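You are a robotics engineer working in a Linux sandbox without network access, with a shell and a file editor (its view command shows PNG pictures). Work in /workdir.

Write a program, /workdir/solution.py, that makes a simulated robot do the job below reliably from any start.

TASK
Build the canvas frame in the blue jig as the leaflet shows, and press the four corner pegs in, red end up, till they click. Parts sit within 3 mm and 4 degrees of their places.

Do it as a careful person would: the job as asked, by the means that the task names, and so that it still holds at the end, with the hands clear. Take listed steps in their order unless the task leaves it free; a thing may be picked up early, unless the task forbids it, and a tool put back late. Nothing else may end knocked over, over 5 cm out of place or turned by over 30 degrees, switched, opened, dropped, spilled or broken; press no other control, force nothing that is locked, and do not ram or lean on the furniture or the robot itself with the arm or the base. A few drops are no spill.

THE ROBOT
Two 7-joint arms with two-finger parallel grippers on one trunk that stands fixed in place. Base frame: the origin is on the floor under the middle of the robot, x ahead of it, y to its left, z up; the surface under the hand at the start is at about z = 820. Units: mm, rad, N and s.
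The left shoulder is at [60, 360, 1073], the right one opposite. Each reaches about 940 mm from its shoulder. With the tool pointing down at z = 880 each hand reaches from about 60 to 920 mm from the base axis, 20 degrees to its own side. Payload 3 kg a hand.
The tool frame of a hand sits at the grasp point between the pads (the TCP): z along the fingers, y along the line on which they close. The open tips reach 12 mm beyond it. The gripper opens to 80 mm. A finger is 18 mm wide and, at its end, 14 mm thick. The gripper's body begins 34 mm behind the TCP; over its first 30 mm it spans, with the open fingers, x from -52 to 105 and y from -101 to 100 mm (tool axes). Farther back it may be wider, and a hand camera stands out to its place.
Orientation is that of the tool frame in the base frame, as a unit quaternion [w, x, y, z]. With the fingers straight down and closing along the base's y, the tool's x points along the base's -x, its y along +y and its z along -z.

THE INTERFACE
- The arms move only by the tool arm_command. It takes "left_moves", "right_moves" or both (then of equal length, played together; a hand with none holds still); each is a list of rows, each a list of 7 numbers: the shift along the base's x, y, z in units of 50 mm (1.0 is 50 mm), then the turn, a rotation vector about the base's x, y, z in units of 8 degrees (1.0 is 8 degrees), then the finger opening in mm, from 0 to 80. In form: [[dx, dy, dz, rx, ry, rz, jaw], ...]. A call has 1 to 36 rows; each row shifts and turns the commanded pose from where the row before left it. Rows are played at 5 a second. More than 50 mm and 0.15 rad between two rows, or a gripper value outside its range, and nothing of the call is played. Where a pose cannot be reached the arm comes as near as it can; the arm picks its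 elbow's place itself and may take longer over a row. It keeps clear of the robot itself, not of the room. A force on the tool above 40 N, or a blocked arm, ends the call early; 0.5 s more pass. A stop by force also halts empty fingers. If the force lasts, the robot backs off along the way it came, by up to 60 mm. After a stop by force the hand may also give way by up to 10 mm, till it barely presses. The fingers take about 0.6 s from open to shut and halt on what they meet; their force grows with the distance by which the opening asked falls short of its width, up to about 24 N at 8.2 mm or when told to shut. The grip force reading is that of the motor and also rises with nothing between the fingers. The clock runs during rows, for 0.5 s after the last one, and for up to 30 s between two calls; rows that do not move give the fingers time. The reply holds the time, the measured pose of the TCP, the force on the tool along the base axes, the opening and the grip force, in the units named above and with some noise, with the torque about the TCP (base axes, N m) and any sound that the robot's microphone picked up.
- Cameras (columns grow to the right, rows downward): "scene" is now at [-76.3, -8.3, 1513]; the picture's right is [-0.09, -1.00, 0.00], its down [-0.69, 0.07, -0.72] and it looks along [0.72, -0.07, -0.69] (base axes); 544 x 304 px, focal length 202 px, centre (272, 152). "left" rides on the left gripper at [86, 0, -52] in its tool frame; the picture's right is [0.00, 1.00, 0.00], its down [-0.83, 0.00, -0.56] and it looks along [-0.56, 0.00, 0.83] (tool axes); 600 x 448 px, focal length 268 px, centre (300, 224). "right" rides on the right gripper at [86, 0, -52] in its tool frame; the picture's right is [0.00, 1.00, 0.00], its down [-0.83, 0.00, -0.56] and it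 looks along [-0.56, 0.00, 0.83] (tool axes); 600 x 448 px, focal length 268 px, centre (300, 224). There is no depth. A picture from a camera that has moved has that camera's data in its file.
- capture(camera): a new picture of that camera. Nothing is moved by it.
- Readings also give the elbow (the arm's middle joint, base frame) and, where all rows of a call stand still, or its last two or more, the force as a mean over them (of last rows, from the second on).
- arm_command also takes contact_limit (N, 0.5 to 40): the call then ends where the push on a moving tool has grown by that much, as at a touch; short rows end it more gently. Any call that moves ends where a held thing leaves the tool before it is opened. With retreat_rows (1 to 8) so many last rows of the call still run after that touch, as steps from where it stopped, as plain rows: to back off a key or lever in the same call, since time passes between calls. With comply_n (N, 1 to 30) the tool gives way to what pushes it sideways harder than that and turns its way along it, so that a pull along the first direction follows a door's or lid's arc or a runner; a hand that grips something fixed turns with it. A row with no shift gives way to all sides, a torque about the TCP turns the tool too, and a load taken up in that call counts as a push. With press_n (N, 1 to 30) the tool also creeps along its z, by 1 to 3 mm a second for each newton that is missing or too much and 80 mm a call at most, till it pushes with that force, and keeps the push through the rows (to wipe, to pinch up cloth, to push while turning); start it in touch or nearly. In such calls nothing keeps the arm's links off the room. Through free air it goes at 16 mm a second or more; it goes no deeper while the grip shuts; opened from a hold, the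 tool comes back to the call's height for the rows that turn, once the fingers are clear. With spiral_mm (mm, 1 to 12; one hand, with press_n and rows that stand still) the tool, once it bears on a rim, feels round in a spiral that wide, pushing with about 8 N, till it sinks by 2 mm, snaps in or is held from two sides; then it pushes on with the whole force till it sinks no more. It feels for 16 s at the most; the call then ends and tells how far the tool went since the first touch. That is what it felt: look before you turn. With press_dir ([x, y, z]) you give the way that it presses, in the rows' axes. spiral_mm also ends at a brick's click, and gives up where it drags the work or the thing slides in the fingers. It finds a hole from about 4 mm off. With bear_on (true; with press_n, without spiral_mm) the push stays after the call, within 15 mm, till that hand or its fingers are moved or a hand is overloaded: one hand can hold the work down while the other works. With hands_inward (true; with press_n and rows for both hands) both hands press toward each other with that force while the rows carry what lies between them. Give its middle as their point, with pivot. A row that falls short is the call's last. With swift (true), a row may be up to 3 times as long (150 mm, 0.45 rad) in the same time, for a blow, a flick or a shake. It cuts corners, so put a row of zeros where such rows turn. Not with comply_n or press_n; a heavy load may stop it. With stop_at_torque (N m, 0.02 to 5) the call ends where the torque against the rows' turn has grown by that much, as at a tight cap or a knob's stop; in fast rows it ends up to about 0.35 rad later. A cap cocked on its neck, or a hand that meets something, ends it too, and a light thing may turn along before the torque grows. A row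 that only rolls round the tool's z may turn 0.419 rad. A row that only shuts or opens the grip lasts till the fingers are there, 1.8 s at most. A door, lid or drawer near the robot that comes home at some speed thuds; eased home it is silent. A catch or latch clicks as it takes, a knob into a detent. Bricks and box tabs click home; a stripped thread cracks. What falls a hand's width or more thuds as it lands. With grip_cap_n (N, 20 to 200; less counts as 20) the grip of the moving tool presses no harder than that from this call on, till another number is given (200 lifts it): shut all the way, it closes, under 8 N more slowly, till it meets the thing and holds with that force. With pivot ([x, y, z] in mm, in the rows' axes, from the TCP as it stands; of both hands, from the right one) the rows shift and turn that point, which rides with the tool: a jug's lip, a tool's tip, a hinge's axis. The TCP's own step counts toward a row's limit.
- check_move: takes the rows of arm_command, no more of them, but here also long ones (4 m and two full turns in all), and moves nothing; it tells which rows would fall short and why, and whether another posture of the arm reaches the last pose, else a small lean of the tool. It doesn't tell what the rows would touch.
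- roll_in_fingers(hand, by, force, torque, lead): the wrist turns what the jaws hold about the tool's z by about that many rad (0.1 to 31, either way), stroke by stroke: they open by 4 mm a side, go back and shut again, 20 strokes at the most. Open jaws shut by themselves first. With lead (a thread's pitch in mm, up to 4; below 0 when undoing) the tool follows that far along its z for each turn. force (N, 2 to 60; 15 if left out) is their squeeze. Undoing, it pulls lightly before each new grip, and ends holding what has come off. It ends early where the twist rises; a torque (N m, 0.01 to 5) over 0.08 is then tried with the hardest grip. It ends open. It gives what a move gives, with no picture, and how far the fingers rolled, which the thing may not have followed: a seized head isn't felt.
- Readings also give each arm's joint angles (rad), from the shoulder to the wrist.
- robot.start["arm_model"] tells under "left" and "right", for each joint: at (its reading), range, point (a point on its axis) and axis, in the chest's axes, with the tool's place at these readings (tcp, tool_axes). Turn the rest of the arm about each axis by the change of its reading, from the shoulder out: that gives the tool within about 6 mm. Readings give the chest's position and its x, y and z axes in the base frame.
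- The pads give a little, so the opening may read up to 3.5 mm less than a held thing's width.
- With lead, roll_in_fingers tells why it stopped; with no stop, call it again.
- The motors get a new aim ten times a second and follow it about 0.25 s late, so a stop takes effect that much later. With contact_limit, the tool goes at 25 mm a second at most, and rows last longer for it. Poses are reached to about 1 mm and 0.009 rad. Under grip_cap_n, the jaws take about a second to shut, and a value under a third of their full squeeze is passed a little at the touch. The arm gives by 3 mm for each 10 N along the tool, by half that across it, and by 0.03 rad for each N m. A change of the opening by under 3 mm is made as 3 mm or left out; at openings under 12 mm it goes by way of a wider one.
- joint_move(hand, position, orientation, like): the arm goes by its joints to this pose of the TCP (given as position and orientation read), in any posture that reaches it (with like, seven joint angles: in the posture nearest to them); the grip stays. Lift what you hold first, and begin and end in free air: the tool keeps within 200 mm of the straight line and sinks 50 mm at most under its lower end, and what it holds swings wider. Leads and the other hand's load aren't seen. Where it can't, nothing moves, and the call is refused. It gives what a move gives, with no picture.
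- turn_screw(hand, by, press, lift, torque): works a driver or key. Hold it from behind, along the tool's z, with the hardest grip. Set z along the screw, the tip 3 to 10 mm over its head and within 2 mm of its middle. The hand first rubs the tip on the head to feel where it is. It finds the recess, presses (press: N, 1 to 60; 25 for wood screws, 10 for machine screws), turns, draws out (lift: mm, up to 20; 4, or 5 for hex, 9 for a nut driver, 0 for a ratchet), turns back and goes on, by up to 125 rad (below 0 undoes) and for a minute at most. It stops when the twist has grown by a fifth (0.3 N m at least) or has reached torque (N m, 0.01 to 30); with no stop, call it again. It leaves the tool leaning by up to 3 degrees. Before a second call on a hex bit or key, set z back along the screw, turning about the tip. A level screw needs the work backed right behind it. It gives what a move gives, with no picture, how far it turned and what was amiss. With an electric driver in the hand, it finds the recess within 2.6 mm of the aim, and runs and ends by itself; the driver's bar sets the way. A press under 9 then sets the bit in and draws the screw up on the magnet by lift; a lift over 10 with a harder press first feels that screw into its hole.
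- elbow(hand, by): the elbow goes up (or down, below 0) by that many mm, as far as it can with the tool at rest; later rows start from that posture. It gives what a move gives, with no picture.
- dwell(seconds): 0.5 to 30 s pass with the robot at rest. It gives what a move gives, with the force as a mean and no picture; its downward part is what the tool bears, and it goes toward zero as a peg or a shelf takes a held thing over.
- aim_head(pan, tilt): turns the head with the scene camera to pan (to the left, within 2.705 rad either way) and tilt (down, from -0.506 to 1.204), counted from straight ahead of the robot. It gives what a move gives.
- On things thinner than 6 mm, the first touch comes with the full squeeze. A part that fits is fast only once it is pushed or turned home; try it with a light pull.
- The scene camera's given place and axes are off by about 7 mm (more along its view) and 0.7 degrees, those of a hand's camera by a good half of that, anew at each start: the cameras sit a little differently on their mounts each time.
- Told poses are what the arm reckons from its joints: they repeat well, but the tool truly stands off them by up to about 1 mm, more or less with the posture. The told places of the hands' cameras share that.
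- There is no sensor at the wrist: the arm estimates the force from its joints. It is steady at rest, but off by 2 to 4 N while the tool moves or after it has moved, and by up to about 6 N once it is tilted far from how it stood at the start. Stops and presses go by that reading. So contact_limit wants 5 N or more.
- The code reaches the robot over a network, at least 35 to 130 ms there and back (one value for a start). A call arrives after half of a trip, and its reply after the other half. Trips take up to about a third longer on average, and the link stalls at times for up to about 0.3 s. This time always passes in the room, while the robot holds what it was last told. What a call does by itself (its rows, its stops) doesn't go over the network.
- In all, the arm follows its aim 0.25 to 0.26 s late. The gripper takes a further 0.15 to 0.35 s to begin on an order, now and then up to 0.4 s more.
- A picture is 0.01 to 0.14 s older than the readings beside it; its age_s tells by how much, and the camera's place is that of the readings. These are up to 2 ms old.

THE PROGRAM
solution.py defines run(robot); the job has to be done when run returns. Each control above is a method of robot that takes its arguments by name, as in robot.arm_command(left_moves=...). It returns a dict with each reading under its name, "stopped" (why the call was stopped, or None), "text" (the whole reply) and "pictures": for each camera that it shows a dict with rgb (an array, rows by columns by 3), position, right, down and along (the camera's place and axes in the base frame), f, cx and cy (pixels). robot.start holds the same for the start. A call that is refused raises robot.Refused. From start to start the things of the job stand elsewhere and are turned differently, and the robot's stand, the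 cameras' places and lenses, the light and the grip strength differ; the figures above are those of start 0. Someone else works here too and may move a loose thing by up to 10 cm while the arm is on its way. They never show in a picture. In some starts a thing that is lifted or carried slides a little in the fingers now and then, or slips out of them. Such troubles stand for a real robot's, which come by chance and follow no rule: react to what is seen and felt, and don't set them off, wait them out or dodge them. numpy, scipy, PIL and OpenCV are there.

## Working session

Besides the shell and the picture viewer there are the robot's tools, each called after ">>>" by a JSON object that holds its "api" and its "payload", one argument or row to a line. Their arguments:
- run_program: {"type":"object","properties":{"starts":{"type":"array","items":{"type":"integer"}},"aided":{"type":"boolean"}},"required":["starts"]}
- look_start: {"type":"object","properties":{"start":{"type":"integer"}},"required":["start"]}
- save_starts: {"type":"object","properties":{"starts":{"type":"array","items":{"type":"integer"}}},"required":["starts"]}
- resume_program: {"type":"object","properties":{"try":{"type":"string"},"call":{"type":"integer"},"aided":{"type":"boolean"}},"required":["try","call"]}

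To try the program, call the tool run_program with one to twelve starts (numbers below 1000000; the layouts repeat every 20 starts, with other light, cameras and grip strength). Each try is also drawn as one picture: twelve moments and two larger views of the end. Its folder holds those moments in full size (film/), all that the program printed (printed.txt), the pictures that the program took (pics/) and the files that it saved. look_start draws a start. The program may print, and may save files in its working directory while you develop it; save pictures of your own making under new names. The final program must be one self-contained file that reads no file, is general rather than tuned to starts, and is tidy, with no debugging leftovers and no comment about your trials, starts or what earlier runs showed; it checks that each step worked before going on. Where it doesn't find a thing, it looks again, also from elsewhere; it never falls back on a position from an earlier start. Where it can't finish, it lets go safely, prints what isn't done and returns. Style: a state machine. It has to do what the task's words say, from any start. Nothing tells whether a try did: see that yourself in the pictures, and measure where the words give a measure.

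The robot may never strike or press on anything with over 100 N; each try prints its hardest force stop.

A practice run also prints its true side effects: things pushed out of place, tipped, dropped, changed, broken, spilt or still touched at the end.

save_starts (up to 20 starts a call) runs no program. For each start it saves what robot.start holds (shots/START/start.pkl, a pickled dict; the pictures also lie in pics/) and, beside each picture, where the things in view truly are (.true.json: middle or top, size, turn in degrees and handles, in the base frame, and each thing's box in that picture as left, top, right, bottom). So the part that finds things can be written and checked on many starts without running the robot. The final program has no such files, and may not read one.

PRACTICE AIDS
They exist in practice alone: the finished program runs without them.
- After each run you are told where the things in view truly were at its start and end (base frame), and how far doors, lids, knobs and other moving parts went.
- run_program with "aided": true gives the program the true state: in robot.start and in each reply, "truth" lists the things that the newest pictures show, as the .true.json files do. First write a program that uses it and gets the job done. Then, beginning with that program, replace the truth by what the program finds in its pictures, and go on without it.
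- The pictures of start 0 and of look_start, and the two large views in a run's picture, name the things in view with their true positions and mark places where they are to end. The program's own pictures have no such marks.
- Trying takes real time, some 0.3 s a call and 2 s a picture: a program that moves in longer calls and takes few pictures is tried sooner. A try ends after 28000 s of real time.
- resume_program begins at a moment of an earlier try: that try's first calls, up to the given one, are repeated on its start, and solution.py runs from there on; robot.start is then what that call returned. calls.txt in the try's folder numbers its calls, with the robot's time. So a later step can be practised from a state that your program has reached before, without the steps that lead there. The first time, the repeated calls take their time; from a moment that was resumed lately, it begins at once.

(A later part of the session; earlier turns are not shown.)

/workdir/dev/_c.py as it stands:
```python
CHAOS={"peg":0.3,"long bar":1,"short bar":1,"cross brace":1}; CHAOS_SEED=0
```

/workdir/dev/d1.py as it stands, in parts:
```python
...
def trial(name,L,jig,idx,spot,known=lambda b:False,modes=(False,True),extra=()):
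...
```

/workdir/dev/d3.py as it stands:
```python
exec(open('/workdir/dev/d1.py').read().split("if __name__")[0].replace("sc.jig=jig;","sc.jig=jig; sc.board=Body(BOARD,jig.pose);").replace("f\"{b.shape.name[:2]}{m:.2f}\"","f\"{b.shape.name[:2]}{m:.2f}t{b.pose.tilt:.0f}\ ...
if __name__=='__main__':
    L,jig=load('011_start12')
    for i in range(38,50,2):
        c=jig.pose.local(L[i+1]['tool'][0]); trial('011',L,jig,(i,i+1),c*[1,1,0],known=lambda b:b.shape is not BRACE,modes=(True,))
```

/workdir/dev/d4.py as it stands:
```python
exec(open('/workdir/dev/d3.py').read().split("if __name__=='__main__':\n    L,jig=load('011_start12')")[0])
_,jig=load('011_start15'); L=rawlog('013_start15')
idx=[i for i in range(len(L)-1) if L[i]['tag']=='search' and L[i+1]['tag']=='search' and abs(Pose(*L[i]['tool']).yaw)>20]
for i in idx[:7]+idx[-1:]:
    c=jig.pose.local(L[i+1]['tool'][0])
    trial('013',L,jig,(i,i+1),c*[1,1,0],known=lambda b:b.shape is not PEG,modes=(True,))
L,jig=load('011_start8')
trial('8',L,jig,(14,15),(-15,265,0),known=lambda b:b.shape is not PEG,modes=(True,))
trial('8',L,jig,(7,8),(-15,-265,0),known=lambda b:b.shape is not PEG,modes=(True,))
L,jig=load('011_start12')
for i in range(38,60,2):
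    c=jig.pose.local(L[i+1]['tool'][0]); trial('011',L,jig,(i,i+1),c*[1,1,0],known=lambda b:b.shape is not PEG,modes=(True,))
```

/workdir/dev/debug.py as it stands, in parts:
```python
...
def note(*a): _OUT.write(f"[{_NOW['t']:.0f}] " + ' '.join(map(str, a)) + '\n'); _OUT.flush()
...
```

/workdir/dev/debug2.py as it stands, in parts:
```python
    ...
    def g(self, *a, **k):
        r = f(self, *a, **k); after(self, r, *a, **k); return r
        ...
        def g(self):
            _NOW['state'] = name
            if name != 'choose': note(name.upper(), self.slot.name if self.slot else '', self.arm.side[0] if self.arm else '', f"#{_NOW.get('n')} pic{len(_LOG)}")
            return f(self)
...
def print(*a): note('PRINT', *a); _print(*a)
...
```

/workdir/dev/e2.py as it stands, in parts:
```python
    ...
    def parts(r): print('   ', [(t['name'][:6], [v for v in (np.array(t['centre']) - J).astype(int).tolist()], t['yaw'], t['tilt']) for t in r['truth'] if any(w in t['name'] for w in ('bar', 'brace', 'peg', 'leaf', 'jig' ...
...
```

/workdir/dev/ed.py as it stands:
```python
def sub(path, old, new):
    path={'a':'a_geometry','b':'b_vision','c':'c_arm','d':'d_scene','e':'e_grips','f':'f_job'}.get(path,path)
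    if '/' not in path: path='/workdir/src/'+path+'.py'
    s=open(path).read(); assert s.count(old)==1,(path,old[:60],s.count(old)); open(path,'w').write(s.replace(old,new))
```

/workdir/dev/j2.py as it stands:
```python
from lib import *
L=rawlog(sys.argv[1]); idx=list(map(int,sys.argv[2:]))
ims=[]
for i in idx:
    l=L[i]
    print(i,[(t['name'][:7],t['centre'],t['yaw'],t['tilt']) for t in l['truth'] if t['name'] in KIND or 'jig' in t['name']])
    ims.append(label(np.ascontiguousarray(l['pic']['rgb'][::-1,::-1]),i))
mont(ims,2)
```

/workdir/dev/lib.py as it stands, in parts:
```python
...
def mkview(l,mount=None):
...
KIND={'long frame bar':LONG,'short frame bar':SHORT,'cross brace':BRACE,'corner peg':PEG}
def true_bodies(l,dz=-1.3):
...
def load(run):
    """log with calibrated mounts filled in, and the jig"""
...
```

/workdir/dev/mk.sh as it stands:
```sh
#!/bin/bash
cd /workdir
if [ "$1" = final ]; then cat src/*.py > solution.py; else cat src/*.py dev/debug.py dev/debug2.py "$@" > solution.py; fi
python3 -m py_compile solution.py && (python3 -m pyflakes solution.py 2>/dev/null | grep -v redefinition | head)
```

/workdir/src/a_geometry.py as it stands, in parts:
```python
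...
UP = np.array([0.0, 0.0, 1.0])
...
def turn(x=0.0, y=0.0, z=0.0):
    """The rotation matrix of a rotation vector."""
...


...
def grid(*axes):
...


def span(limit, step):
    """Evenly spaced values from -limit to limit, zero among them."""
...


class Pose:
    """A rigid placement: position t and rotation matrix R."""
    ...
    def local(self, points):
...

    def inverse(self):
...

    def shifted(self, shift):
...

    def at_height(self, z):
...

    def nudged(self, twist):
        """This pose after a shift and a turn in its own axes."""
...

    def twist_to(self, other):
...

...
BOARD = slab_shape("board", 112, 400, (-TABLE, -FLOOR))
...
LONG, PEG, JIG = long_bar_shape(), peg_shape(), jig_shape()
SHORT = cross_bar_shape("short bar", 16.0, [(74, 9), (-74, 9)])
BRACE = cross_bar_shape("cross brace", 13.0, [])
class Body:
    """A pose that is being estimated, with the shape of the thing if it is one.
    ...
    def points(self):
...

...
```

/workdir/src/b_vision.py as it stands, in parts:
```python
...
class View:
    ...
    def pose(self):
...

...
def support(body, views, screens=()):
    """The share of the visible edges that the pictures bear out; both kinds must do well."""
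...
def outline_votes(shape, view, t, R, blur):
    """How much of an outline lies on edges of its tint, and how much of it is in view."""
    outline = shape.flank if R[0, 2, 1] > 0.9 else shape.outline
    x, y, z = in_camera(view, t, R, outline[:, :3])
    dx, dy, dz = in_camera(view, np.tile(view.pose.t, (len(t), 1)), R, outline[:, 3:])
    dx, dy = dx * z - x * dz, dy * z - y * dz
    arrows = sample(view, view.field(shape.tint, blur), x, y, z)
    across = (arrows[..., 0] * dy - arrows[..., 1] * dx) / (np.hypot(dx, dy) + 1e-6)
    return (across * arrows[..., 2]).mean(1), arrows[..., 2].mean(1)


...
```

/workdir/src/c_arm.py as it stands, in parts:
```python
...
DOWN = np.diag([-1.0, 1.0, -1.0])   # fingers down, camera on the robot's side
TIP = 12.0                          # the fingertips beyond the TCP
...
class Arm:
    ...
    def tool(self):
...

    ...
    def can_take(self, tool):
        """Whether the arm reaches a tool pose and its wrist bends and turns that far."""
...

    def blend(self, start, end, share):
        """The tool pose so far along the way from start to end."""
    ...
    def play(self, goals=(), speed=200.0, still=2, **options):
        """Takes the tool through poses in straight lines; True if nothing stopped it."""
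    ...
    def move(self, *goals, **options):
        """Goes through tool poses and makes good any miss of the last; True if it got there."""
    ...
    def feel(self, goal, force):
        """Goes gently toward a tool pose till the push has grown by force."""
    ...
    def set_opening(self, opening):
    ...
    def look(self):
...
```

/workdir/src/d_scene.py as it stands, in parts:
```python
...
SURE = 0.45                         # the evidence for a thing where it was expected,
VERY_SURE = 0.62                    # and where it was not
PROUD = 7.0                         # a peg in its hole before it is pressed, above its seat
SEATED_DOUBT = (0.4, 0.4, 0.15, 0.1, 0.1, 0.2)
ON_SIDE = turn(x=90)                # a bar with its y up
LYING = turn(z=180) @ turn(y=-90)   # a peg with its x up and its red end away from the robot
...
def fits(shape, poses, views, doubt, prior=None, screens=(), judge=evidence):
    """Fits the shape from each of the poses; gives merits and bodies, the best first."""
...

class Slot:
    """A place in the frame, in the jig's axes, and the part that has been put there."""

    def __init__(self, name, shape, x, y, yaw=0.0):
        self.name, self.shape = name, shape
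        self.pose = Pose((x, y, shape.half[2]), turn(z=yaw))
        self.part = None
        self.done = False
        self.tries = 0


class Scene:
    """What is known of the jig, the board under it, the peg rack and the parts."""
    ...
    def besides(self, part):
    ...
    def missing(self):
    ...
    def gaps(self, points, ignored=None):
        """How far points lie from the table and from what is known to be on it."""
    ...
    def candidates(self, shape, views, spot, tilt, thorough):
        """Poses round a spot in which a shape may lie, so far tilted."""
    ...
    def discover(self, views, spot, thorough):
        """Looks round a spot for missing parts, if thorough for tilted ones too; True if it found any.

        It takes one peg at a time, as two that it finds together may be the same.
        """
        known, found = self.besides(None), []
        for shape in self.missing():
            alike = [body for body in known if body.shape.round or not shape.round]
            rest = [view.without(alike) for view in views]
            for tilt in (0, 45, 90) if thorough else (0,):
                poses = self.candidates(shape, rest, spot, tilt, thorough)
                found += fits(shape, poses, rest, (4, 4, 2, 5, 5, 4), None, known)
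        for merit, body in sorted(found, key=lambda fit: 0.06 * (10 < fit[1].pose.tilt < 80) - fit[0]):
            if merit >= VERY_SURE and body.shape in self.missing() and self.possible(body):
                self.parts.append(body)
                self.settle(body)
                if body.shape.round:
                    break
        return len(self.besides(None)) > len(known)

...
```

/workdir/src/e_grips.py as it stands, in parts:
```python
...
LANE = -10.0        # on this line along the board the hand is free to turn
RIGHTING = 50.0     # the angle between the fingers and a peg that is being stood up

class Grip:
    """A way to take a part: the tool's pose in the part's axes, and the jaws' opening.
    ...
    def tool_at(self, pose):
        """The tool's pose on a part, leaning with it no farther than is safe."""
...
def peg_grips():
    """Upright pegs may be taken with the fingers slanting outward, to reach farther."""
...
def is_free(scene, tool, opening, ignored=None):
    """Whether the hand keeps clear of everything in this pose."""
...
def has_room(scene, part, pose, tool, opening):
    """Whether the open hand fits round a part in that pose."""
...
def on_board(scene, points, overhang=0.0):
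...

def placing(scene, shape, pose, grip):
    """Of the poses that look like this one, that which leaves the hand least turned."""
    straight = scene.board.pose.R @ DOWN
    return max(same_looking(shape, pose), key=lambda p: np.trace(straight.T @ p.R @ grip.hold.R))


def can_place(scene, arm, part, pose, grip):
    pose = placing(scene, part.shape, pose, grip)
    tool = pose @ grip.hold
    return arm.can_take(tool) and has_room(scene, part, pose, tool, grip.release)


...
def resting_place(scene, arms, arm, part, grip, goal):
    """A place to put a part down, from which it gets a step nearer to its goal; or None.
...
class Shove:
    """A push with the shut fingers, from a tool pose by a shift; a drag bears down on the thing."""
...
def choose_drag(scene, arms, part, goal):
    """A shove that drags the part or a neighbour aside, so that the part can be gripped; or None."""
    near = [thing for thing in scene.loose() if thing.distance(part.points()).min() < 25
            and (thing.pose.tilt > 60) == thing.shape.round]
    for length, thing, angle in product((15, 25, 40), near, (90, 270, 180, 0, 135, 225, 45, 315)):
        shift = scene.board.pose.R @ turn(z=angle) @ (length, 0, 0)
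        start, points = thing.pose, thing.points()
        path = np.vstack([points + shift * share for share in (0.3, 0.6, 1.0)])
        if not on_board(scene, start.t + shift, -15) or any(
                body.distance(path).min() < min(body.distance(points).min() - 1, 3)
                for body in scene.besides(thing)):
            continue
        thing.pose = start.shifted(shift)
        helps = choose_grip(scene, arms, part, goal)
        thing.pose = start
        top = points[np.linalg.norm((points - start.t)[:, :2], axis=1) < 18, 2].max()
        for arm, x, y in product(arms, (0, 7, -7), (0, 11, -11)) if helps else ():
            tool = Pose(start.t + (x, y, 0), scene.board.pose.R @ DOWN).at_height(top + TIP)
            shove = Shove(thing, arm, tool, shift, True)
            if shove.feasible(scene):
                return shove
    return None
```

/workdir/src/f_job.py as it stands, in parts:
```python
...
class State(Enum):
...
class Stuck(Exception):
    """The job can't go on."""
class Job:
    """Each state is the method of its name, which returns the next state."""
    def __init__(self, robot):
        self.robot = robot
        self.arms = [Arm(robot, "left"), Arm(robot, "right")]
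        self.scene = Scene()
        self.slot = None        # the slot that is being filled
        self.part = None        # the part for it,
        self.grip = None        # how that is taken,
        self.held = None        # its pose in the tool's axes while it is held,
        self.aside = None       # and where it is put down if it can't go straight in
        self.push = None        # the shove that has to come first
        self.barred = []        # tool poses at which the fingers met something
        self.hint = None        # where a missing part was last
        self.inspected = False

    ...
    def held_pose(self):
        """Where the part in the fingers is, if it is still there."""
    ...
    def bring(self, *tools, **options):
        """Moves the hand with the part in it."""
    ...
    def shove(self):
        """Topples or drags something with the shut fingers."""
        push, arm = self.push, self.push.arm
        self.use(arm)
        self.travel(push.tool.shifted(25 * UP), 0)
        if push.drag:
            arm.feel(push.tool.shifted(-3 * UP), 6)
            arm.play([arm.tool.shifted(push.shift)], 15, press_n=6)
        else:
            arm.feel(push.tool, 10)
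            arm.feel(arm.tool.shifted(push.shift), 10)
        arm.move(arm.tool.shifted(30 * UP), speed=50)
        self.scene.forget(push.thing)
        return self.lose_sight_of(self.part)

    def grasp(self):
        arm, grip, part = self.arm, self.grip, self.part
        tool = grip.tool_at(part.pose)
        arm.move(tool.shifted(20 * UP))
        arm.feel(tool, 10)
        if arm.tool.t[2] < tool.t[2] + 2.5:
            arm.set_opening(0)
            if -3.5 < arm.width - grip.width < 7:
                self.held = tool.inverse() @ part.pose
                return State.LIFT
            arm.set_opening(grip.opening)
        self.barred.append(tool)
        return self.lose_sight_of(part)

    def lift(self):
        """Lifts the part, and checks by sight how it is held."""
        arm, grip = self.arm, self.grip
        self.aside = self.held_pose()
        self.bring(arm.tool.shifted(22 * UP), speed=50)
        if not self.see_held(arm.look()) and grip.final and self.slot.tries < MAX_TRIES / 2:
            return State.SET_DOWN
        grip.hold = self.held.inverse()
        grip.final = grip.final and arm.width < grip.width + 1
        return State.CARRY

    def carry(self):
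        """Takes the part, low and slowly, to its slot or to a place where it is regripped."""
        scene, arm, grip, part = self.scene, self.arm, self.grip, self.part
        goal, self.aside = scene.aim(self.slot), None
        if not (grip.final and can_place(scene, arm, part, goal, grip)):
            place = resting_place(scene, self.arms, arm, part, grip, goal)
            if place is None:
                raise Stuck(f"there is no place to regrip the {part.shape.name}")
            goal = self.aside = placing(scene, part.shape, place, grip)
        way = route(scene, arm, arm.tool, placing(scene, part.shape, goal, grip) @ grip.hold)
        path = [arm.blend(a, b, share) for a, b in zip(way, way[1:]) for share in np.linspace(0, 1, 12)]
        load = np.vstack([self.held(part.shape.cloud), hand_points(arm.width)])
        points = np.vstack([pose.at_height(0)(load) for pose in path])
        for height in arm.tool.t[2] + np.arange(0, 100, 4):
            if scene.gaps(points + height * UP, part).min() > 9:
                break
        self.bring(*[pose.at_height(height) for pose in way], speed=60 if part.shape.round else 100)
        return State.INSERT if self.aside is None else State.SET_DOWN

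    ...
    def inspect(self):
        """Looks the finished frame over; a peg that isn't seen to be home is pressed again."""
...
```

```bash
cd /workdir; sed -n '229,238p' runs/014_start16/calls.txt | cut -c1-330; ls runs/014_start16 runs/014_start16/film; grep -n "RECOVER\|left the tool" runs/0{06,07,08,09,10,11}*/out.txt | cut -c1-170 | head -30
```

```text
229 409.7 s arm_command
230 411.9 s arm_command
231 413.5 s arm_command
232 414.6 s arm_command
233 415.8 s arm_command
234 418.8 s arm_command
235 418.8 s capture
236 421.8 s arm_command
237 421.9 s capture
238 424.6 s arm_command
runs/014_start16:
calls.txt
film
film.png
log.pkl
out.txt
pics
printed.txt
solution.py

runs/014_start16/film:
00_0s.png
01_18s.png
02_48s.png
03_70s.png
04_110s.png
05_131s.png
06_183s.png
07_217s.png
08_272s.png
09_328s.png
10_419s.png
11_479s.png
runs/007_start12/out.txt:4:go l [745.   50.4 902.5] err [-46.3 161.2   0.1] ang [0.2 0.2 0.2] F [-1.1, 1.1, 2.6] w 0.0 t 13.0 stopped in row 6 (left hand): the held thing
runs/007_start15/out.txt:46:go l [597. 154. 914.] err [57.7 74.   0.6] ang [0.  0.  0.2] F [1.2, 3.3, 0.9] w 0.0 t 141.5 stopped in row 9 (left hand): the held thing left
runs/007_start19/out.txt:22:go r [571. 154. 896.] err [  -0.6 -155.3    0. ] ang [-0.2  0.1 -0.2] F [-2.5, -0.7, 0.8] w 21.4 t 66.8 stopped in row 8 (right hand): the hel
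runs/011_start12/out.txt:38:[103]    call 73 stopped in row 3 (left hand): the held thing left the tool; the comman
runs/011_start12/out.txt:39:[103] RECOVER near long bar l #73 pic26
runs/011_start12/out.txt:67:[159]    call 114 stopped in row 6 (right hand): the held thing left the tool; the comma
runs/011_start12/out.txt:68:[159] RECOVER cross brace r #114 pic38
runs/011_start15/out.txt:49:[115]    call 78 stopped in row 16 (left hand): the held thing left the tool; the comma
runs/011_start15/out.txt:50:[115] RECOVER near long bar l #78 pic29
runs/011_start15/out.txt:214:[485]    call 316 stopped in row 4 (left hand): the held thing left the tool; the comman
runs/011_start15/out.txt:215:[485] RECOVER far right peg l #316 pic108grep: runs/006*/out.txt: No such file or directory
```

```bash
cd /workdir/dev; python3 j2.py 014_start0 43 44 45 46 > /dev/null; python3 - <<'E'
import cv2
im=cv2.imread('/workdir/view/m.png'); print(im.shape)
E
```

```text
(896, 1200, 3)
```

View /workdir/view/m.png

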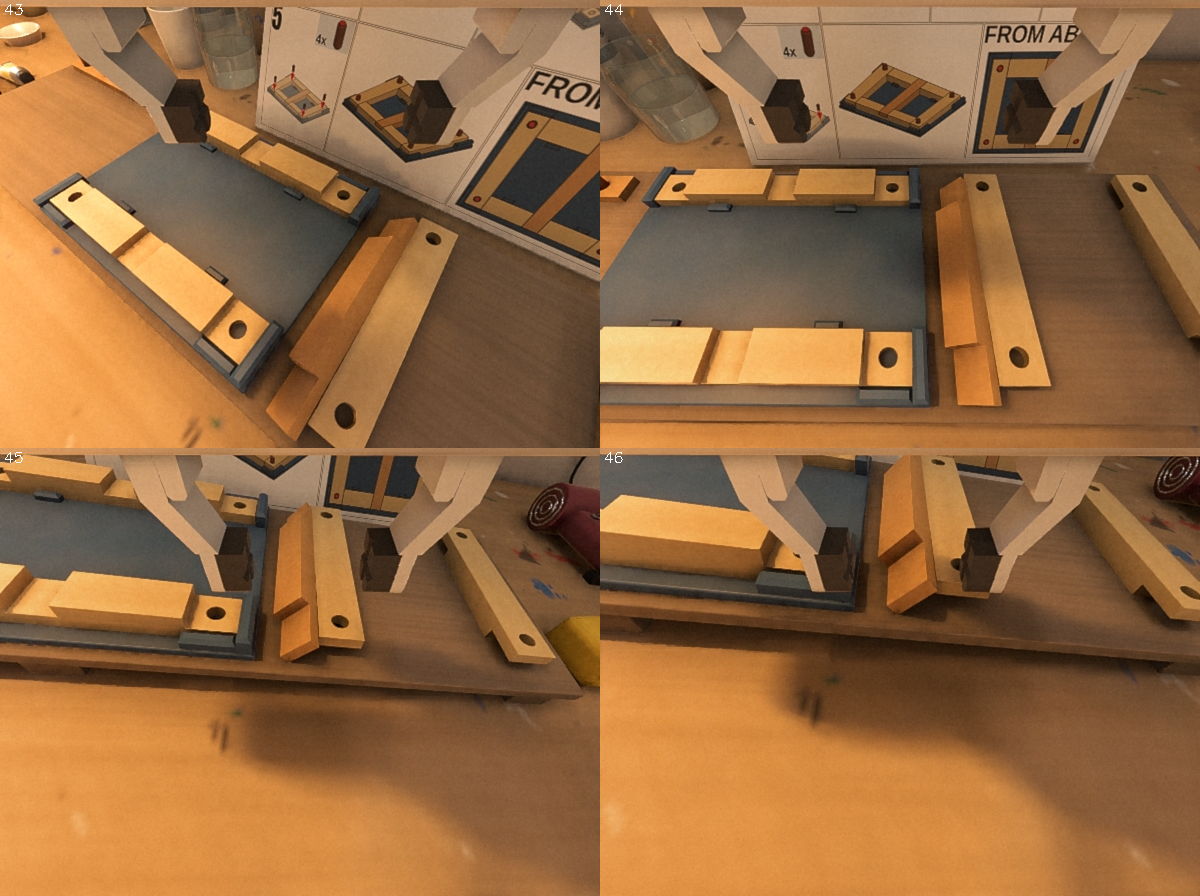

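```bash
cd /workdir; cat dev/mkresume.py; head -c 1500 dev/_r15.py; sed -n '225,228p' runs/014_start16/calls.txt
```

```text
exec(open('/workdir/dev/lib.py').read())
run=sys.argv[1]; call=int(sys.argv[2])
L,jig=load(run)
M={h:[l['mount'] for l in L if l['hand']==h][-1] for h in('left','right')}
last={}
for l in L:
    if l['call']<=call:
        names={t['name'] for t in l['truth']}
        for n in names:
            ts=[t for t in l['truth'] if t['name']==n]
            if n in KIND and len(ts)==STOCK[KIND[n]]: last[n]=ts
parts=[({LONG:'LONG',SHORT:'SHORT',BRACE:'BRACE',PEG:'PEG'}[KIND[n]],t['centre'],t['yaw']) for n in last for t in last[n]]
print(f'''

def _resumed(self):
    sc = self.scene
    sc.jig = Body(JIG, Pose({jig.pose.t.tolist()}, np.array({jig.pose.R.tolist()})), (1, 1, 1, .05, .05, .3)); sc.board = Body(BOARD, sc.jig.pose)
    M = { {h:(m[0].tolist(),m[1].tolist()) for h,m in M.items()} }
    for arm in self.arms:
        arm.mount = Body(None, Pose(M[arm.side][0], np.array(M[arm.side][1]))); arm.opening = 0.0 if arm.width < 3 else min(80.0, arm.width)
    self.arms.sort(key=lambda a: np.linalg.norm(a.tool.t - sc.jig.pose.t))
    for n, c, yaw in {parts}:
        sc.parts.append(Body(globals()[n], Pose(np.array(c) + (0, 0, {jig.pose.t[2]-852:.2f}), turn(z=0 if n == 'PEG' else yaw))))
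    sc.rack = Body(RACK, sc.jig.pose @ Pose((80, 267, 0)))
    self.arm.move(self.arm.tool.shifted(30 * UP))
    return State.CHOOSE
Job.find_jig = _resumed
''')


def _resumed(self):
    sc = self.scene
    sc.jig = Body(JIG, Pose([670.6842423856745, 50.1749012515427, 850.51724503833], np.array([[0.9999991426632371, 0.0012869572117014398, 0.00024168972955624865], [-0.001286989549835378, 0.9999991628917732, 0.0001336923708409328], [-0.0002415174708749848, -0.0001340033083777897, 0.9999999618562112]])), (1, 1, 1, .05, .05, .3)); sc.board = Body(BOARD, sc.jig.pose)
    M = {'left': ([3.240538926719148, -41.603459907987755, -91.5703159393659], [[0.9999664492205187, 0.007181106155356481, -0.0039410845833346315], [-0.0071651704756177485, 0.9999661574435456, 0.004042808385847487], [0.003969983043141667, -0.004014434203576429, 0.9999840616493156]]), 'right': ([-2.6463477213619444, -42.08736794581409, -90.49255017350774], [[0.999967612927221, -0.007480003576889634, -0.002970293440941441], [0.007496984086999203, 0.999955380324573, 0.005747398501708797], [0.0029271703460615936, -0.005769480602955685, 0.9999790721646811]])}
    for arm in self.arms:
        arm.mount = Body(None, Pose(M[arm.side][0], np.array(M[arm.side][1]))); arm.opening = 0.0 if arm.width < 3 else min(80.0, arm.width)
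    self.arms.sort(key=lambda a: np.linalg.norm(a.tool.t - sc.jig.pose.t))
    for n, c, yaw in [('BRACE', [672.0, 50.0, 861.0], 0.0), ('LONG', [746.0, 50.0, 861.0], -90.0), ('LONG', [597.0, 50.0, 861.0], -90.0), ('SHORT', [671.0, 155.0, 861.0], 0.0), ('SHORT', [671.0, -54.0, 861.0], 0.0), ('PEG', [751.0, 395.0, 860.0], -90.0), ('PEG', [751.0, 343.0, 860.0], -90225 400.8 s capture
226 403.8 s arm_command
227 403.9 s capture
228 406.9 s arm_command
```

```bash
cd /workdir; cat > dev/_x.py <<'E'

def _exp(self):
    arm = self.arms[1]; J = np.array([571, -150, 850.8])
    def truth():
        arm.look()
        T = sorted([t for t in _NOW['truth'] if t['name'] == 'corner peg'], key=lambda t: np.linalg.norm(np.array(t['centre']) - J))[0]
        return np.array(T['centre']) - J, T['yaw']
    arm.set_opening(0)
    for label, ang, force, mode in [('perp', 90, 6, 'press'), ('perp', -90, 6, 'press'), ('perp', 90, 12, 'press'), ('perp', -90, 1.5, 'pos'), ('par', 180, 6, 'press'), ('par', 0, 12, 'press'), ('par', 180, 1.5, 'pos'), ('perp', 90, 0.7, 'pos'), ('perp', -90, 3, 'press'), ('diag', 135, 6, 'press')]:
        p, yaw = truth()
        top = Pose(J + (p[0], p[1], 12 + TIP), DOWN)
        arm.move(top.shifted(25 * UP))
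        arm.feel(top.shifted(-3 * UP), 6)
        z0 = arm.tool.t[2] - top.t[2]; F0 = arm.reading['right_force']; st = arm.reading['stopped']
        shift = turn(z=yaw + ang) @ (12, 0, 0)
        if mode == 'press': arm.play([arm.tool.shifted(shift)], 15, press_n=force)
        else:
            arm.play([arm.tool.shifted(-force * UP)], 15); arm.play([arm.tool.shifted(shift)], 15)
        z1 = arm.tool.t - top.t; F1 = arm.reading['right_force']
        arm.move(arm.tool.shifted(35 * UP), speed=50)
        q, yaw2 = truth()
        note(label, mode, force, 'shift', shift, 'moved', q - p, yaw, yaw2, 'z0', round(z0, 1), F0, bool(st), 'end', z1, F1)
    return State.END
Job.find_jig = _exp
E
dev/mk.sh dev/_x.py
```

```text
(no output)
```

>>> {"api": "resume_program", "payload": {
  "try": "014_start16",
  "call": 227,
  "aided": true
}}

```text
start 16: the program ran to its end; ended at 496 s after 72 calls; force stops 0; side effects: none; picture: runs/015_start16/film.png
truly, at the start (base frame, mm): squaring jig middle [571.0, -150.0, 855.0], turned -90.0 degrees; long frame bar middle [493.0, 118.0, 855.0], turned -90.0 degrees; short frame bar middle [571.0, -340.0, 855.0], turned 0.0 degrees; long frame bar middle [568.0, 118.0, 855.0], turned -90.0 degrees; short frame bar middle [571.0, -490.0, 855.0], turned 0.0 degrees; cross brace middle [571.0, -415.0, 855.0], turned 0.0 degrees; corner peg middle [651.0, 195.0, 860.0], turned -90.0 degrees; corner peg middle [651.0, 143.0, 860.0], turned -90.0 degrees; corner peg middle [651.0, 91.0, 860.0], turned -90.0 degrees; corner peg middle [651.0, 39.0, 860.0], turned -90.0 degrees; canvas frame leaflet middle [795.0, -295.0, 963.0], turned -90.0 degrees; frame parts board middle [571.0, -150.0, 837.0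], turned -90.0 degrees; sponge middle [523.0, -625.0, 838.0]; tube cap middle [488.0, 271.0, 841.0], turned 91.0 degrees
truly, at the end (base frame, mm): squaring jig middle [571.0, -150.0, 855.0], turned -90.0 degrees; long frame bar middle [497.0, -150.0, 861.0], turned -90.0 degrees; short frame bar middle [571.0, -45.0, 861.0], turned 0.0 degrees; long frame bar middle [645.0, -149.0, 861.0], turned -90.0 degrees; short frame bar middle [571.0, -254.0, 861.0], turned 0.0 degrees; cross brace middle [570.0, -149.0, 861.0], turned 0.0 degrees; corner peg middle [651.0, 195.0, 860.0], turned -90.0 degrees; corner peg middle [651.0, 143.0, 860.0], turned -90.0 degrees; corner peg middle [651.0, 91.0, 860.0], turned -90.0 degrees; corner peg middle [592.0, -193.0, 858.0], turned -53.0 degrees; frame parts board middle [571.0, -150.0, 837.0], turned -90.0 degrees; canvas frame leaflet middle [795.0, -295.0, 963.0], turned -90.0 degrees; paint tube middle [488.0, 342.0, 831.0], turned 91.0 degrees; paint tube middle [536.0, 342.0, 831.0], turned 91.0 degrees; tube cap middle [488.0, 271.0, 841.0], turned 91.0 degrees; paint tube middle [584.0, 342.0, 831.0], turned 91.0 degrees
truly, parts that move: hair dryer power switch turns from 0 (shut) to 50 (open) degrees: -0 at the start, -0 to -0 on the way, -0 at the end
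Not done: far long bar, near long bar, cross brace, left short bar, right short bar, far right peg, near right peg, far left peg, near left peg.
```

```bash
cd /workdir; cat runs/015*/out.txt | cut -c1-220
```

```text
[415] perp press 6 shift [8.8 8.2 0. ] moved [2. 1. 0.] -47.0 -47.0 z0 0.7 [0.6, 0.2, 2.4] True end [8.2 8.  0.6] [-2.5, -3.0, 6.5]
[424] perp press 6 shift [-8.8 -8.2  0. ] moved [-3. -3.  0.] -47.0 -47.0 z0 0.7 [0.1, -0.1, 1.4] True end [-7.5 -7.1  0.4] [2.7, 2.4, 7.2]
[433] perp press 12 shift [8.8 8.2 0. ] moved [2. 2. 0.] -47.0 -47.0 z0 0.6 [0.7, 0.4, 1.7] True end [8.6 7.1 0.4] [-7.2, -6.4, 12.3]
[443] perp pos 1.5 shift [-8.8 -8.2  0. ] moved [-5. -5.  0.] -47.0 -47.0 z0 0.7 [2.4, 1.3, 0.7] True end [-7.4 -6.9  0.7] [2.7, 4.3, 5.1]
[452] par press 6 shift [-8.2  8.8  0. ] moved [-4.  5.  0.] -47.0 133.0 z0 0.7 [-0.8, 0.8, 3.4] True end [-8.   9.3  0.6] [-0.6, -1.9, 5.7]
[461] par press 12 shift [-8.2  8.8  0. ] moved [-4.  4.  0.] 133.0 133.0 z0 0.5 [0.5, 0.2, 2.3] True end [-7.4  8.4  0.4] [-3.4, -4.2, 11.4]
[470] par pos 1.5 shift [ 8.2 -8.8  0. ] moved [ 4. -5.  0.] 133.0 133.0 z0 0.5 [0.3, 1.2, 2.6] True end [ 8.8 -9.5  0.6] [-1.4, 2.2, 3.6]
[479] perp pos 0.7 shift [-8.8 -8.2  0. ] moved [-3. -2.  0.] 133.0 133.0 z0 0.7 [-0.3, -0.4, 1.0] True end [-8.4 -8.   0.6] [3.1, 1.7, 3.9]
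[486] perp press 3 shift [8.8 8.2 0. ] moved [1. 0. 0.] 133.0 133.0 z0 0.7 [0.2, 0.7, 1.9] True end [9.8 7.6 0.5] [-3.5, -1.2, 3.7]
[496] diag press 6 shift [ -0.4 -12.    0. ] moved [ 0. -2.  0.] 133.0 -53.0 z0 0.6 [0.2, -0.4, 1.4] True end [  0.4 -12.    0.6] [1.0, 4.2, 7.4]
[496] PRINT Not done: far long bar, near long bar, cross brace, left short bar, right short bar, far right peg, near right peg, far left peg, near left peg.
[496] WALL 22:03:57 767 cpu 2 {'capture': 20, 'arm_command': 169}
```

```bash
cd /workdir; cat > dev/g1.py <<'E'
exec(open('/workdir/dev/lib.py').read())
sc=Scene(); sc.jig=Body(JIG,Pose((600,0,852))); sc.board=Body(BOARD,sc.jig.pose)
for s in sc.slots[:5]:
    s.part=Body(s.shape,sc.jig.pose@s.pose); sc.parts.append(s.part)
rng=np.random.default_rng(0)
def sample(lying,n):
    out=[]
    while len(out)<n:
        p=sc.jig.pose@Pose((rng.uniform(-58,58),rng.uniform(-88,-13),6 if lying else 14),turn(z=rng.uniform(0,360))@LYING if lying else None)
        b=Body(PEG,p)
        if sc.gaps(b.points()+.3*UP).min()>0: out.append(b)
    return out
def lying_set(yaws,asides,gaps):
    G=[]
    for yaw,aside,gap in product(yaws,asides,gaps):
        hold=Pose((8,0,0),turn(y=90)@turn(z=yaw)@DOWN)@Pose((aside,0,0))
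        c,s=abs(np.cos(np.radians(yaw))),abs(np.sin(np.radians(yaw)))
        y=hold.local(PEG.cloud); y=y[np.abs(y[:,0])<9.5,1]
        hold=hold@Pose((0,(y.max()+y.min())/2,0))
        G.append(Grip(hold,np.ptp(y),gap,0,0))
    return G
def share(P,G):
    bad=[b for b in P if not any(has_room(sc,b,b.pose,g.tool_at(b.pose),g.opening) for g in G)]
    return len(bad)/len(P),bad
if __name__=='__main__':
    P=sample(True,200)
    for name,G in [('now',lying_set((0,90),(0,6,-6),(3,))),('gap1.5',lying_set((0,90),(0,6,-6),(1.5,))),
      ('aside12',lying_set((0,),(0,6,-6,12,-12),(1.5,))+lying_set((90,),(0,6,-6),(1.5,))),
      ('aside16',lying_set((0,),(0,6,-6,12,-12,16,-16),(1.5,))+lying_set((90,),(0,6,-6),(1.5,))),
      ('+25',lying_set((0,25,-25),(0,6,-6,12,-12),(1.5,))+lying_set((90,),(0,6,-6),(1.5,))),
      ('+25,45',lying_set((0,25,-25,45,-45),(0,6,-6,12,-12),(1.5,))+lying_set((90,),(0,6,-6),(1.5,))),
      ('+25,45,70',lying_set((0,25,-25,45,-45),(0,6,-6,12,-12),(1.5,))+lying_set((90,70,-70),(0,6,-6),(1.5,))),
      ]:
        print(name,len(G),share(P,G)[0],flush=True)
    P=sample(False,200); print('upright',share(P,[g for g in peg_grips() if g.up==2 and g.opening<20])[0])
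E
time python3 dev/g1.py
```

```text
now 6 0.42
gap1.5 6 0.395
aside12 8 0.365
aside16 10 0.34
+25 18 0.365
+25,45 28 0.315
+25,45,70 34 0.26
upright 0.0
real	0m10.108s
user	0m10.136s
sys	0m0.064s
```

```bash
cd /workdir/dev; cat > /tmp/e.py <<'E'
from ed import sub
sub('b','shape.flank if R[0, 2, 1] > 0.9 else shape.outline','shape.outline if R[0, 2, 2] > 0.4 else shape.flank')
sub('d','for tilt in (0, 45, 90) if thorough else (0,):','for tilt in (0, 45, 90, 135) if thorough else (0,):')
sub('d','0.06 * (10 < fit[1].pose.tilt < 80) - fit[0]','0.06 * (10 < fit[1].pose.tilt % 90 < 80) - fit[0]')
sub('e','''def placing(''','''def askew(scene, arm, way, bar):
    """The way with the hand turned between its ends, if there is room for that.

    A bar that slips out askew lands across the edges below, and can't roll off them.
    """
    turned = [Pose(pose.t, turn(z=-ASKEW * arm.outward) @ pose.R) for pose in way]
    if all(arm.can_take(pose) and is_free(scene, pose.shifted(50 * UP), 40, bar) for pose in turned):
        return [way[0], *turned, way[-1]]
    return way


def placing(''')
sub('e','''RIGHTING = 50.0 ''','''ASKEW = 30.0        # how far a cross bar is turned on its way
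RIGHTING = 50.0 ''')
sub('e','''    pose = placing(scene, part.shape, pose, grip)
    tool = pose @ grip.hold
    return arm''','''    """Whether the arm can bring the part to a pose, or to just above it, and let go there."""
    pose = placing(scene, part.shape, pose, grip).shifted(2.5 * UP)
    tool = pose @ grip.hold
    return arm''')
sub('e','''    """A shove that drags the part or a neighbour aside, so that the part can be gripped; or None."""
''','''    """A shove that drags the part or a neighbour aside, so that the part can be gripped; or None.

    The thing follows the fingers about half way, so they go twice as far as it should.
    """
''')
sub('e','product((15, 25, 40), near,','product((8, 14, 22, 35), near,')
sub('e','on_board(scene, start.t + shift, -15) or any(','on_board(scene, start.t + 2 * shift, -10) or any(')
sub('e','''        for arm, x, y in product(arms, (0, 7, -7), (0, 11, -11)) if helps else ():
            tool = Pose(start.t + (x, y, 0), scene.board.pose.R @ DOWN).at_height(top + TIP)
            shove = Shove(thing, arm, tool, shift, True)
''','''        offsets = sorted(grid((0, 6, -6), (0, 10, -10), (0,)), key=lambda o: np.linalg.norm(o + shift / 2))
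        for arm, offset in product(arms, offsets) if helps else ():
            tool = Pose(start.t + offset, scene.board.pose.R @ DOWN).at_height(top + TIP)
            shove = Shove(thing, arm, tool, 2 * shift, True)
''')
sub('f','''            arm.play([arm.tool.shifted(push.shift)], 15, press_n=6)
''','''            bearing = arm.tool.shifted(-1.5 * UP)
            arm.play([bearing, bearing.shifted(push.shift)], 15)
''')
sub('f','''                self.held = tool.inverse() @ part.pose
''','''                pitch = tool.twist_to(part.pose @ grip.hold)[4]
                self.held = Pose(R=turn(y=pitch)) @ grip.hold.inverse()
''')
sub('f','''        self.aside = self.held_pose()
        self.bring(arm.tool.shifted(22''','''        self.origin = self.aside = self.held_pose()
        self.bring(arm.tool.shifted(22''')
sub('f','''        self.held = None        # its pose in the tool's axes while it is held,
''','''        self.held = None        # its pose in the tool's axes while it is held,
        self.origin = None      # where it was taken from,
''')
sub('f','''            place = resting_place(scene, self.arms, arm, part, grip, goal)
            if place is None:
                raise Stuck(f"there is no place to regrip the {part.shape.name}")
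''','''            place = resting_place(scene, self.arms, arm, part, grip, goal) or self.origin
''')
sub('f','''        path = [arm.blend(a, b, share)''','''        if part.shape in (BRACE, SHORT) and len(way) > 2:
            way = askew(scene, arm, way, part)
        path = [arm.blend(a, b, share)''')
E
PYTHONPATH=. python3 /tmp/e.py; cd ..; cat > dev/d5.py <<'E'
exec(open('/workdir/dev/d3.py').read().split("if __name__=='__main__':\n    L,jig=load('011_start12')")[0])
L,jig=load('014_start0')
for i in (43,47,49,51,53):
    c=jig.pose.local(L[i+1]['tool'][0]); sc,v=trial('014',L,jig,(i,i+1),c*[1,1,0],known=lambda b:b.shape is not BRACE,modes=(True,))
L,jig=load('014_start12')
for i in (42,44):
    c=jig.pose.local(L[i+1]['tool'][0]); sc,v=trial('014',L,jig,(i,i+1),c*[1,1,0],known=lambda b:b.shape is not BRACE,modes=(True,))
E
python3 dev/d5.py & python3 dev/d4.py > /tmp/d4.txt; wait; cat /tmp/d4.txt | head -12
```

```text
014 (43, 44) cr0.67t47X[ -43 -158   10] /pe0.08t6X | 40s
014 (47, 48) /cr0.55t47X[  22 -160   12] | 31s
014 (49, 50) /cr0.58t47X[ -43 -158   10] | 16s
014 (51, 52) /cr0.50t47(2.0) | 14s
014 (53, 54) /cr0.41t136X | 17s
014 (42, 43) /cr0.52t14X[   0 -119   17] | 17s
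014 (44, 45) cr0.71t14X[ -18 -118   18] / | 17s
013 (3, 4) pe0.84t0X[-50  80  20] /pe0.46t124X[ 81 190   5] | 2s
013 (14, 15) pe0.87t0(0.8) pe0.87t0(1.7) pe0.87t0(4.0) /pe0.33t145X | 7s
013 (25, 26) pe0.85t0(0.6) /pe0.19t12X | 2s
013 (27, 28) pe0.85t0(0.8) /pe0.27t137X | 2s
013 (29, 30) pe0.88t0(1.4) pe0.87t0(2.9) pe0.75t0(2.1) /pe0.34t6X | 5s
013 (31, 32) pe0.87t0(1.8) /pe0.17t11X | 3s
013 (33, 34) pe0.86t0(0.4) /pe0.28t134X | 3s
013 (112, 113) pe0.85t0(1.5) pe0.71t90(1.0) /pe0.30t134X | 3s
8 (14, 15) pe0.87t0(1.3) pe0.87t0(0.8) pe0.87t0(0.9) pe0.87t0(0.7) / | 10s
8 (7, 8) /pe0.25t147X | 1s
011 (38, 39) /pe0.18t7X | 1s
011 (40, 41) /pe0.24t3X | 1s
```

```bash
cd /workdir/dev; cat > /tmp/e.py <<'E'
from ed import sub
sub('d','''            for tilt in (0, 45, 90, 135) if thorough else (0,):
                poses = self.candidates(shape, rest, spot, tilt, thorough)
                found += fits(shape, poses, rest, (4, 4, 2, 5, 5, 4), None, known)
''','''            poses = [pose for tilt in ((0, 45, 90) if thorough else (0,))
                     for pose in self.candidates(shape, rest, spot, tilt, thorough)]
            best = fits(shape, poses, rest, FOUND_DOUBT, None, known)
            if thorough and not shape.round:
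                poses = [slid(bar, rest, known) for merit, bar in best[:3] if merit > 0.25]
                best += fits(shape, poses, rest, FOUND_DOUBT, None, known)
            found += best
''')
sub('d','''ON_SIDE = ''','''FOUND_DOUBT = (4, 4, 2, 5, 5, 4)
ON_SIDE = ''')
sub('d','''class Slot:''','''def slid(bar, views, screens):
    """Of a bar's poses with the same long edges, slid along or rolled over, the likeliest."""
    poses = [bar.pose.nudged((x, 0, 0, roll, 0, 0)) for x in span(42, 2) for roll in (0, 180)]
    return max(poses, key=lambda pose: support(Body(bar.shape, pose), views, screens))


class Slot:''')
E
PYTHONPATH=. python3 /tmp/e.py; cd ..; python3 dev/d5.py & python3 dev/d3.py > /tmp/d3.txt; wait; cat /tmp/d3.txt
```

```text
014 (43, 44) cr0.68t47X[ -43 -158   10] /pe0.08t6X | 40s
014 (47, 48) cr0.87t133(0.9) /pe0.15t29X | 50s
014 (49, 50) cr0.88t133(0.6) /pe0.07t8X | 33s
014 (51, 52) cr0.90t133(1.1) /pe0.13t8X | 43s
014 (53, 54) /cr0.24t102X | 32s
014 (42, 43) cr0.72t14X[ -18 -118   18] / | 34s
014 (44, 45) cr0.72t14X[ -18 -118   18] / | 13s
011 (38, 39) cr0.84t90(1.9) / | 40s
011 (40, 41) cr0.85t90(1.3) / | 33s
011 (42, 43) cr0.88t91(1.9) / | 47s
011 (44, 45) cr0.85t90(2.4) / | 42s
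011 (46, 47) /cr0.38t48X | 33s
011 (48, 49) cr0.90t91(1.6) / | 35s
```

```bash
cd /workdir; cat > dev/d6.py <<'E'
exec(open('/workdir/dev/d3.py').read().split("if __name__=='__main__':\n    L,jig=load('011_start12')")[0])
def slid(bar, views, screens):
    print('cand',JJ.pose.local(bar.pose.t),bar.pose.tilt,bar.pose.yaw)
    for roll in (0,180):
        print(roll,' '.join('%d'%(100*support(Body(bar.shape,bar.pose.nudged((x,0,0,roll,0,0))),views,screens)) for x in span(42,2)))
    return bar.pose
for run,i in (('014_start12',44),('014_start0',43)):
    L,JJ=load(run)
    c=JJ.pose.local(L[i+1]['tool'][0]); 
    sc=Scene(); sc.jig=JJ; sc.board=Body(BOARD,JJ.pose); views=[mkview(L[k]) for k in (i,i+1)]
    sc.parts=[b for b in true_bodies(L[i+1]) if b.shape is not BRACE]
    sc.missing=lambda: [BRACE] if not any(p.shape is BRACE for p in sc.parts) else []
    t0=time.time(); sc.discover(views,JJ.pose(c*[1,1,0]),True); print(time.time()-t0)
E
python3 dev/d6.py
```

```text
cand [ -18.19 -118.01   17.97] 13.898139391643532 -0.8458233739912663
0 11 5 11 5 4 27 23 18 18 0 13 6 6 8 2 7 8 6 6 12 8 71 39 23 24 3 3 18 0 41 63 27 29 28 33 37 32 31 38 41 38 27 19
180 10 8 9 13 13 25 33 16 16 6 8 5 6 12 10 6 6 8 9 11 3 43 36 22 19 14 11 10 10 4 11 15 11 15 15 23 22 22 22 25 29 23 25
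cand [ -18.2  -117.95   17.83] 13.845615296831891 179.20189951547553
0 20 30 39 40 38 31 33 36 31 28 27 28 67 51 0 18 1 2 23 23 39 72 8 11 9 7 7 7 1 7 6 7 10 0 19 16 23 28 3 5 9 2 11
180 25 23 30 23 22 22 22 19 16 14 11 17 11 6 10 11 12 14 20 22 36 42 7 11 9 8 5 7 11 11 6 5 8 7 15 16 33 25 13 12 10 6 12
cand [ -18.45 -109.83    9.1 ] 30.278282075934797 -3.788414853754224
0 21 21 22 24 23 23 23 24 24 22 19 20 26 27 27 27 29 16 21 27 36 58 45 29 30 40 44 40 50 33 8 27 26 21 26 30 30 34 37 35 36 36 32
180 14 13 15 16 18 27 23 23 19 19 22 19 19 18 17 18 17 16 16 23 22 40 25 29 25 21 19 16 5 9 31 22 17 17 16 18 21 24 21 22 21 24 29
12.352470636367798
cand [ -42.83 -158.44    9.81] 47.30275605206907 179.08695188185774
0 15 14 10 15 27 23 21 18 16 31 37 25 12 17 20 20 17 19 22 18 13 67 17 16 9 17 12 9 8 6 11 11 10 11 13 10 9 13 7 7 5 12 7
180 14 17 19 14 36 62 28 18 16 22 13 15 9 12 10 12 23 24 13 15 12 35 15 13 15 21 8 11 9 7 8 11 10 9 10 6 8 8 7 9 12 14 11
cand [ -42.86 -158.47    9.48] 47.22607583674042 -1.1549639511891574
0 6 6 5 8 8 14 9 10 11 11 10 11 11 6 8 9 16 16 10 16 16 67 13 18 20 18 18 21 20 17 11 26 36 32 19 18 22 21 27 14 10 15 15
180 11 15 12 10 8 8 6 6 11 8 10 11 7 7 11 12 8 22 14 13 14 34 12 16 13 24 22 12 11 12 9 15 13 22 16 18 28 61 33 17 18 17 14
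cand [ -42.82 -158.43    9.97] 47.34513732245883 -0.790064988545522
0 7 7 5 7 8 12 9 10 11 11 11 11 9 5 8 9 12 17 9 16 16 67 14 16 22 19 17 18 20 17 12 25 37 32 17 18 21 24 26 15 10 14 15
180 11 14 13 9 8 7 7 6 10 9 10 10 7 7 9 11 7 22 15 13 15 35 12 16 12 24 23 12 10 12 9 15 13 21 16 18 28 62 37 14 19 17 14
11.711089849472046
```

```bash
cd /workdir/dev; cat > /tmp/e.py <<'E'
from ed import sub
sub('d','''            if thorough and not shape.round:
                poses = [slid(bar, rest, known) for merit, bar in best[:3] if merit > 0.25]
                best += fits(shape, poses, rest, FOUND_DOUBT, None, known)
            found += best
''','''            if thorough and not shape.round:
                best = [((merit + support(bar, rest, known)) / 2, bar) for merit, bar in
                        fits(shape, slid(best, views, known), views, FOUND_DOUBT, None, known)]
            found += best
''')
s=open('/workdir/src/d_scene.py').read()
a=s.index('def slid('); b=s.index('class Slot:')
s=s[:a]+'''def slid(best, views, screens):
    """Likely poses with the same long edges as the best fits of a bar: slid along or rolled over."""
    bars, poses = [], []
    for merit, bar in best:
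        if merit > 0.25 and all(np.linalg.norm(bar.pose.t - other.pose.t) > 5 for other in bars):
            bars.append(bar)
    for bar in bars[:3]:
        trials = [bar.pose.nudged((x, 0, 0, roll, 0, 0)) for x in span(42, 2) for roll in (0, 180)]
        poses += sorted(trials, key=lambda pose: -support(Body(bar.shape, pose), views, screens))[:4]
    return poses


'''+s[b:]
open('/workdir/src/d_scene.py','w').write(s)
E
PYTHONPATH=. python3 /tmp/e.py; cd ..; cat > dev/d7.py <<'E'
exec(open('/workdir/dev/lib.py').read())
def one(run,i,shape,label=None):
    L,JJ=load(run)
    c=JJ.pose.local(L[i+1]['tool'][0])
    sc=Scene(); sc.jig=JJ; sc.board=Body(BOARD,JJ.pose); views=[mkview(L[k]) for k in (i,i+1)]
    T=true_bodies(L[i+1]); tt=[t for t in L[i+1]['truth'] if t['name'] in KIND]
    mine=sorted([(np.linalg.norm((b.pose.t-L[i+1]['tool'][0])[:2]),k) for k,b in enumerate(T) if b.shape is shape])
    k=mine[0][1] if mine else None
    sc.parts=[b for j,b in enumerate(T) if j!=k]; n=len(sc.parts)
    sc.missing=lambda: [shape] if len(sc.parts)==n else []
    got=[]; pos=sc.possible
    import inspect
    def possible(b):
        r=pos(b); got.append((inspect.currentframe().f_back.f_locals['merit'],b,r)); return r
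    sc.possible=possible
    global VERY_SURE; old=VERY_SURE; VERY_SURE=0.3
    t0=time.time(); sc.discover(views,JJ.pose(c*[1,1,0]),True); VERY_SURE=old
    s=f"true {JJ.pose.local(T[k].pose.t).round()} t{tt[k]['tilt']}" if mine else 'none'
    print(run,i,s,'|',*[f"m{m:.2f} {JJ.pose.local(b.pose.t).round()} t{b.pose.tilt:.0f} {r};" for m,b,r in got[-2:]],f'{time.time()-t0:.0f}s',flush=True)
if __name__=='__main__':
    cases=[('014_start0',i,BRACE) for i in (43,47,49,51,53,55,57,59)]+[('014_start12',i,BRACE) for i in (42,44)]+[('011_start12',i,BRACE) for i in range(38,52,2)]+[('014_start12',31,LONG),('014_start0',33,LONG)]
    for c in cases[int(sys.argv[1])::2]: one(*c)
E
python3 dev/d7.py 0 > /tmp/a.txt & python3 dev/d7.py 1 > /tmp/b.txt; wait; sort /tmp/a.txt /tmp/b.txt
```

```text
011_start12 38 true [   1. -225.    7.] t90 | m0.85 [   0. -225.    9.] t90 True; 37s
011_start12 40 true [   1. -225.    7.] t90 | m0.85 [   1. -225.    8.] t90 True; 52s
011_start12 42 true [   1. -225.    7.] t90 | m0.87 [   1. -225.    9.] t91 True; 30s
011_start12 44 true [   1. -225.    7.] t90 | m0.85 [  -0. -226.    9.] t90 True; 50s
011_start12 46 true [   1. -225.    7.] t90 | m0.41 [106. -83.  29.] t48 True; 28s
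011_start12 48 true [   1. -225.    7.] t90 | m0.90 [   2. -226.    8.] t91 True; 41s
011_start12 50 true [   1. -225.    7.] t90 | m0.37 [-128.   37.  -18.] t66 False; m0.36 [-128.   32.  -18.] t66 True; 38s
014_start0 33 true [-76.  94.  20.] t5 | m0.82 [-76.  94.  20.] t5 True; 41s
014_start0 43 true [ -10. -160.   11.] t133 | m0.82 [ -10. -159.   10.] t133 True; 57s
014_start0 47 true [ -10. -160.   11.] t133 | m0.86 [ -10. -159.   11.] t133 True; 58s
014_start0 49 true [ -10. -160.   11.] t133 | m0.86 [ -10. -159.   11.] t133 True; 32s
014_start0 51 true [ -10. -160.   11.] t133 | m0.89 [ -11. -159.   11.] t133 True; 45s
014_start0 53 true [ -10. -160.   11.] t133 | m0.39 [ 104. -239.   30.] t47 False; m0.37 [ 114. -225.   24.] t53 False; 31s
014_start0 55 true [ -10. -160.   11.] t133 | m0.32 [-130. -272.  -13.] t66 True; 33s
014_start0 57 true [ -10. -160.   11.] t133 | m0.32 [105. -47.  30.] t46 False; m0.31 [125. -44.  10.] t45 False; 34s
014_start0 59 true [ -10. -160.   11.] t133 | m0.88 [ -10. -159.   10.] t133 True; 27s
014_start12 31 true [-75.  57.  16.] t4 | m0.90 [-75.  57.  18.] t4 True; 32s
014_start12 42 true [  -9. -118.   17.] t14 | m0.66 [  -9. -119.   18.] t14 True; 31s
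014_start12 44 true [  -9. -118.   17.] t14 | m0.59 [  -9. -118.   18.] t14 True; 33s
```

```bash
cd /workdir/dev; cat > /tmp/e.py <<'E'
from ed import sub
sub('d','''            if merit >= VERY_SURE and body.shape in self.missing()''','''            if merit >= needed and body.shape in self.missing()''')
sub('d','''        known, found = self.besides(None), []
''','''        known, found, needed = self.besides(None), [], FAIRLY_SURE if thorough else VERY_SURE
''')
sub('d','''VERY_SURE = 0.62                    # and where it was not
''','''FAIRLY_SURE = 0.56                  # where a close look finds it,
VERY_SURE = 0.62                    # and where a glance does
''')
E
PYTHONPATH=. python3 /tmp/e.py; cd ..; echo 'CHAOS={"peg":0.5,"long bar":0.0,"short bar":1,"cross brace":1}; CHAOS_SEED=0' > dev/_c.py; dev/mk.sh dev/chaos.py dev/_c.py
```

```text
(no output)
```

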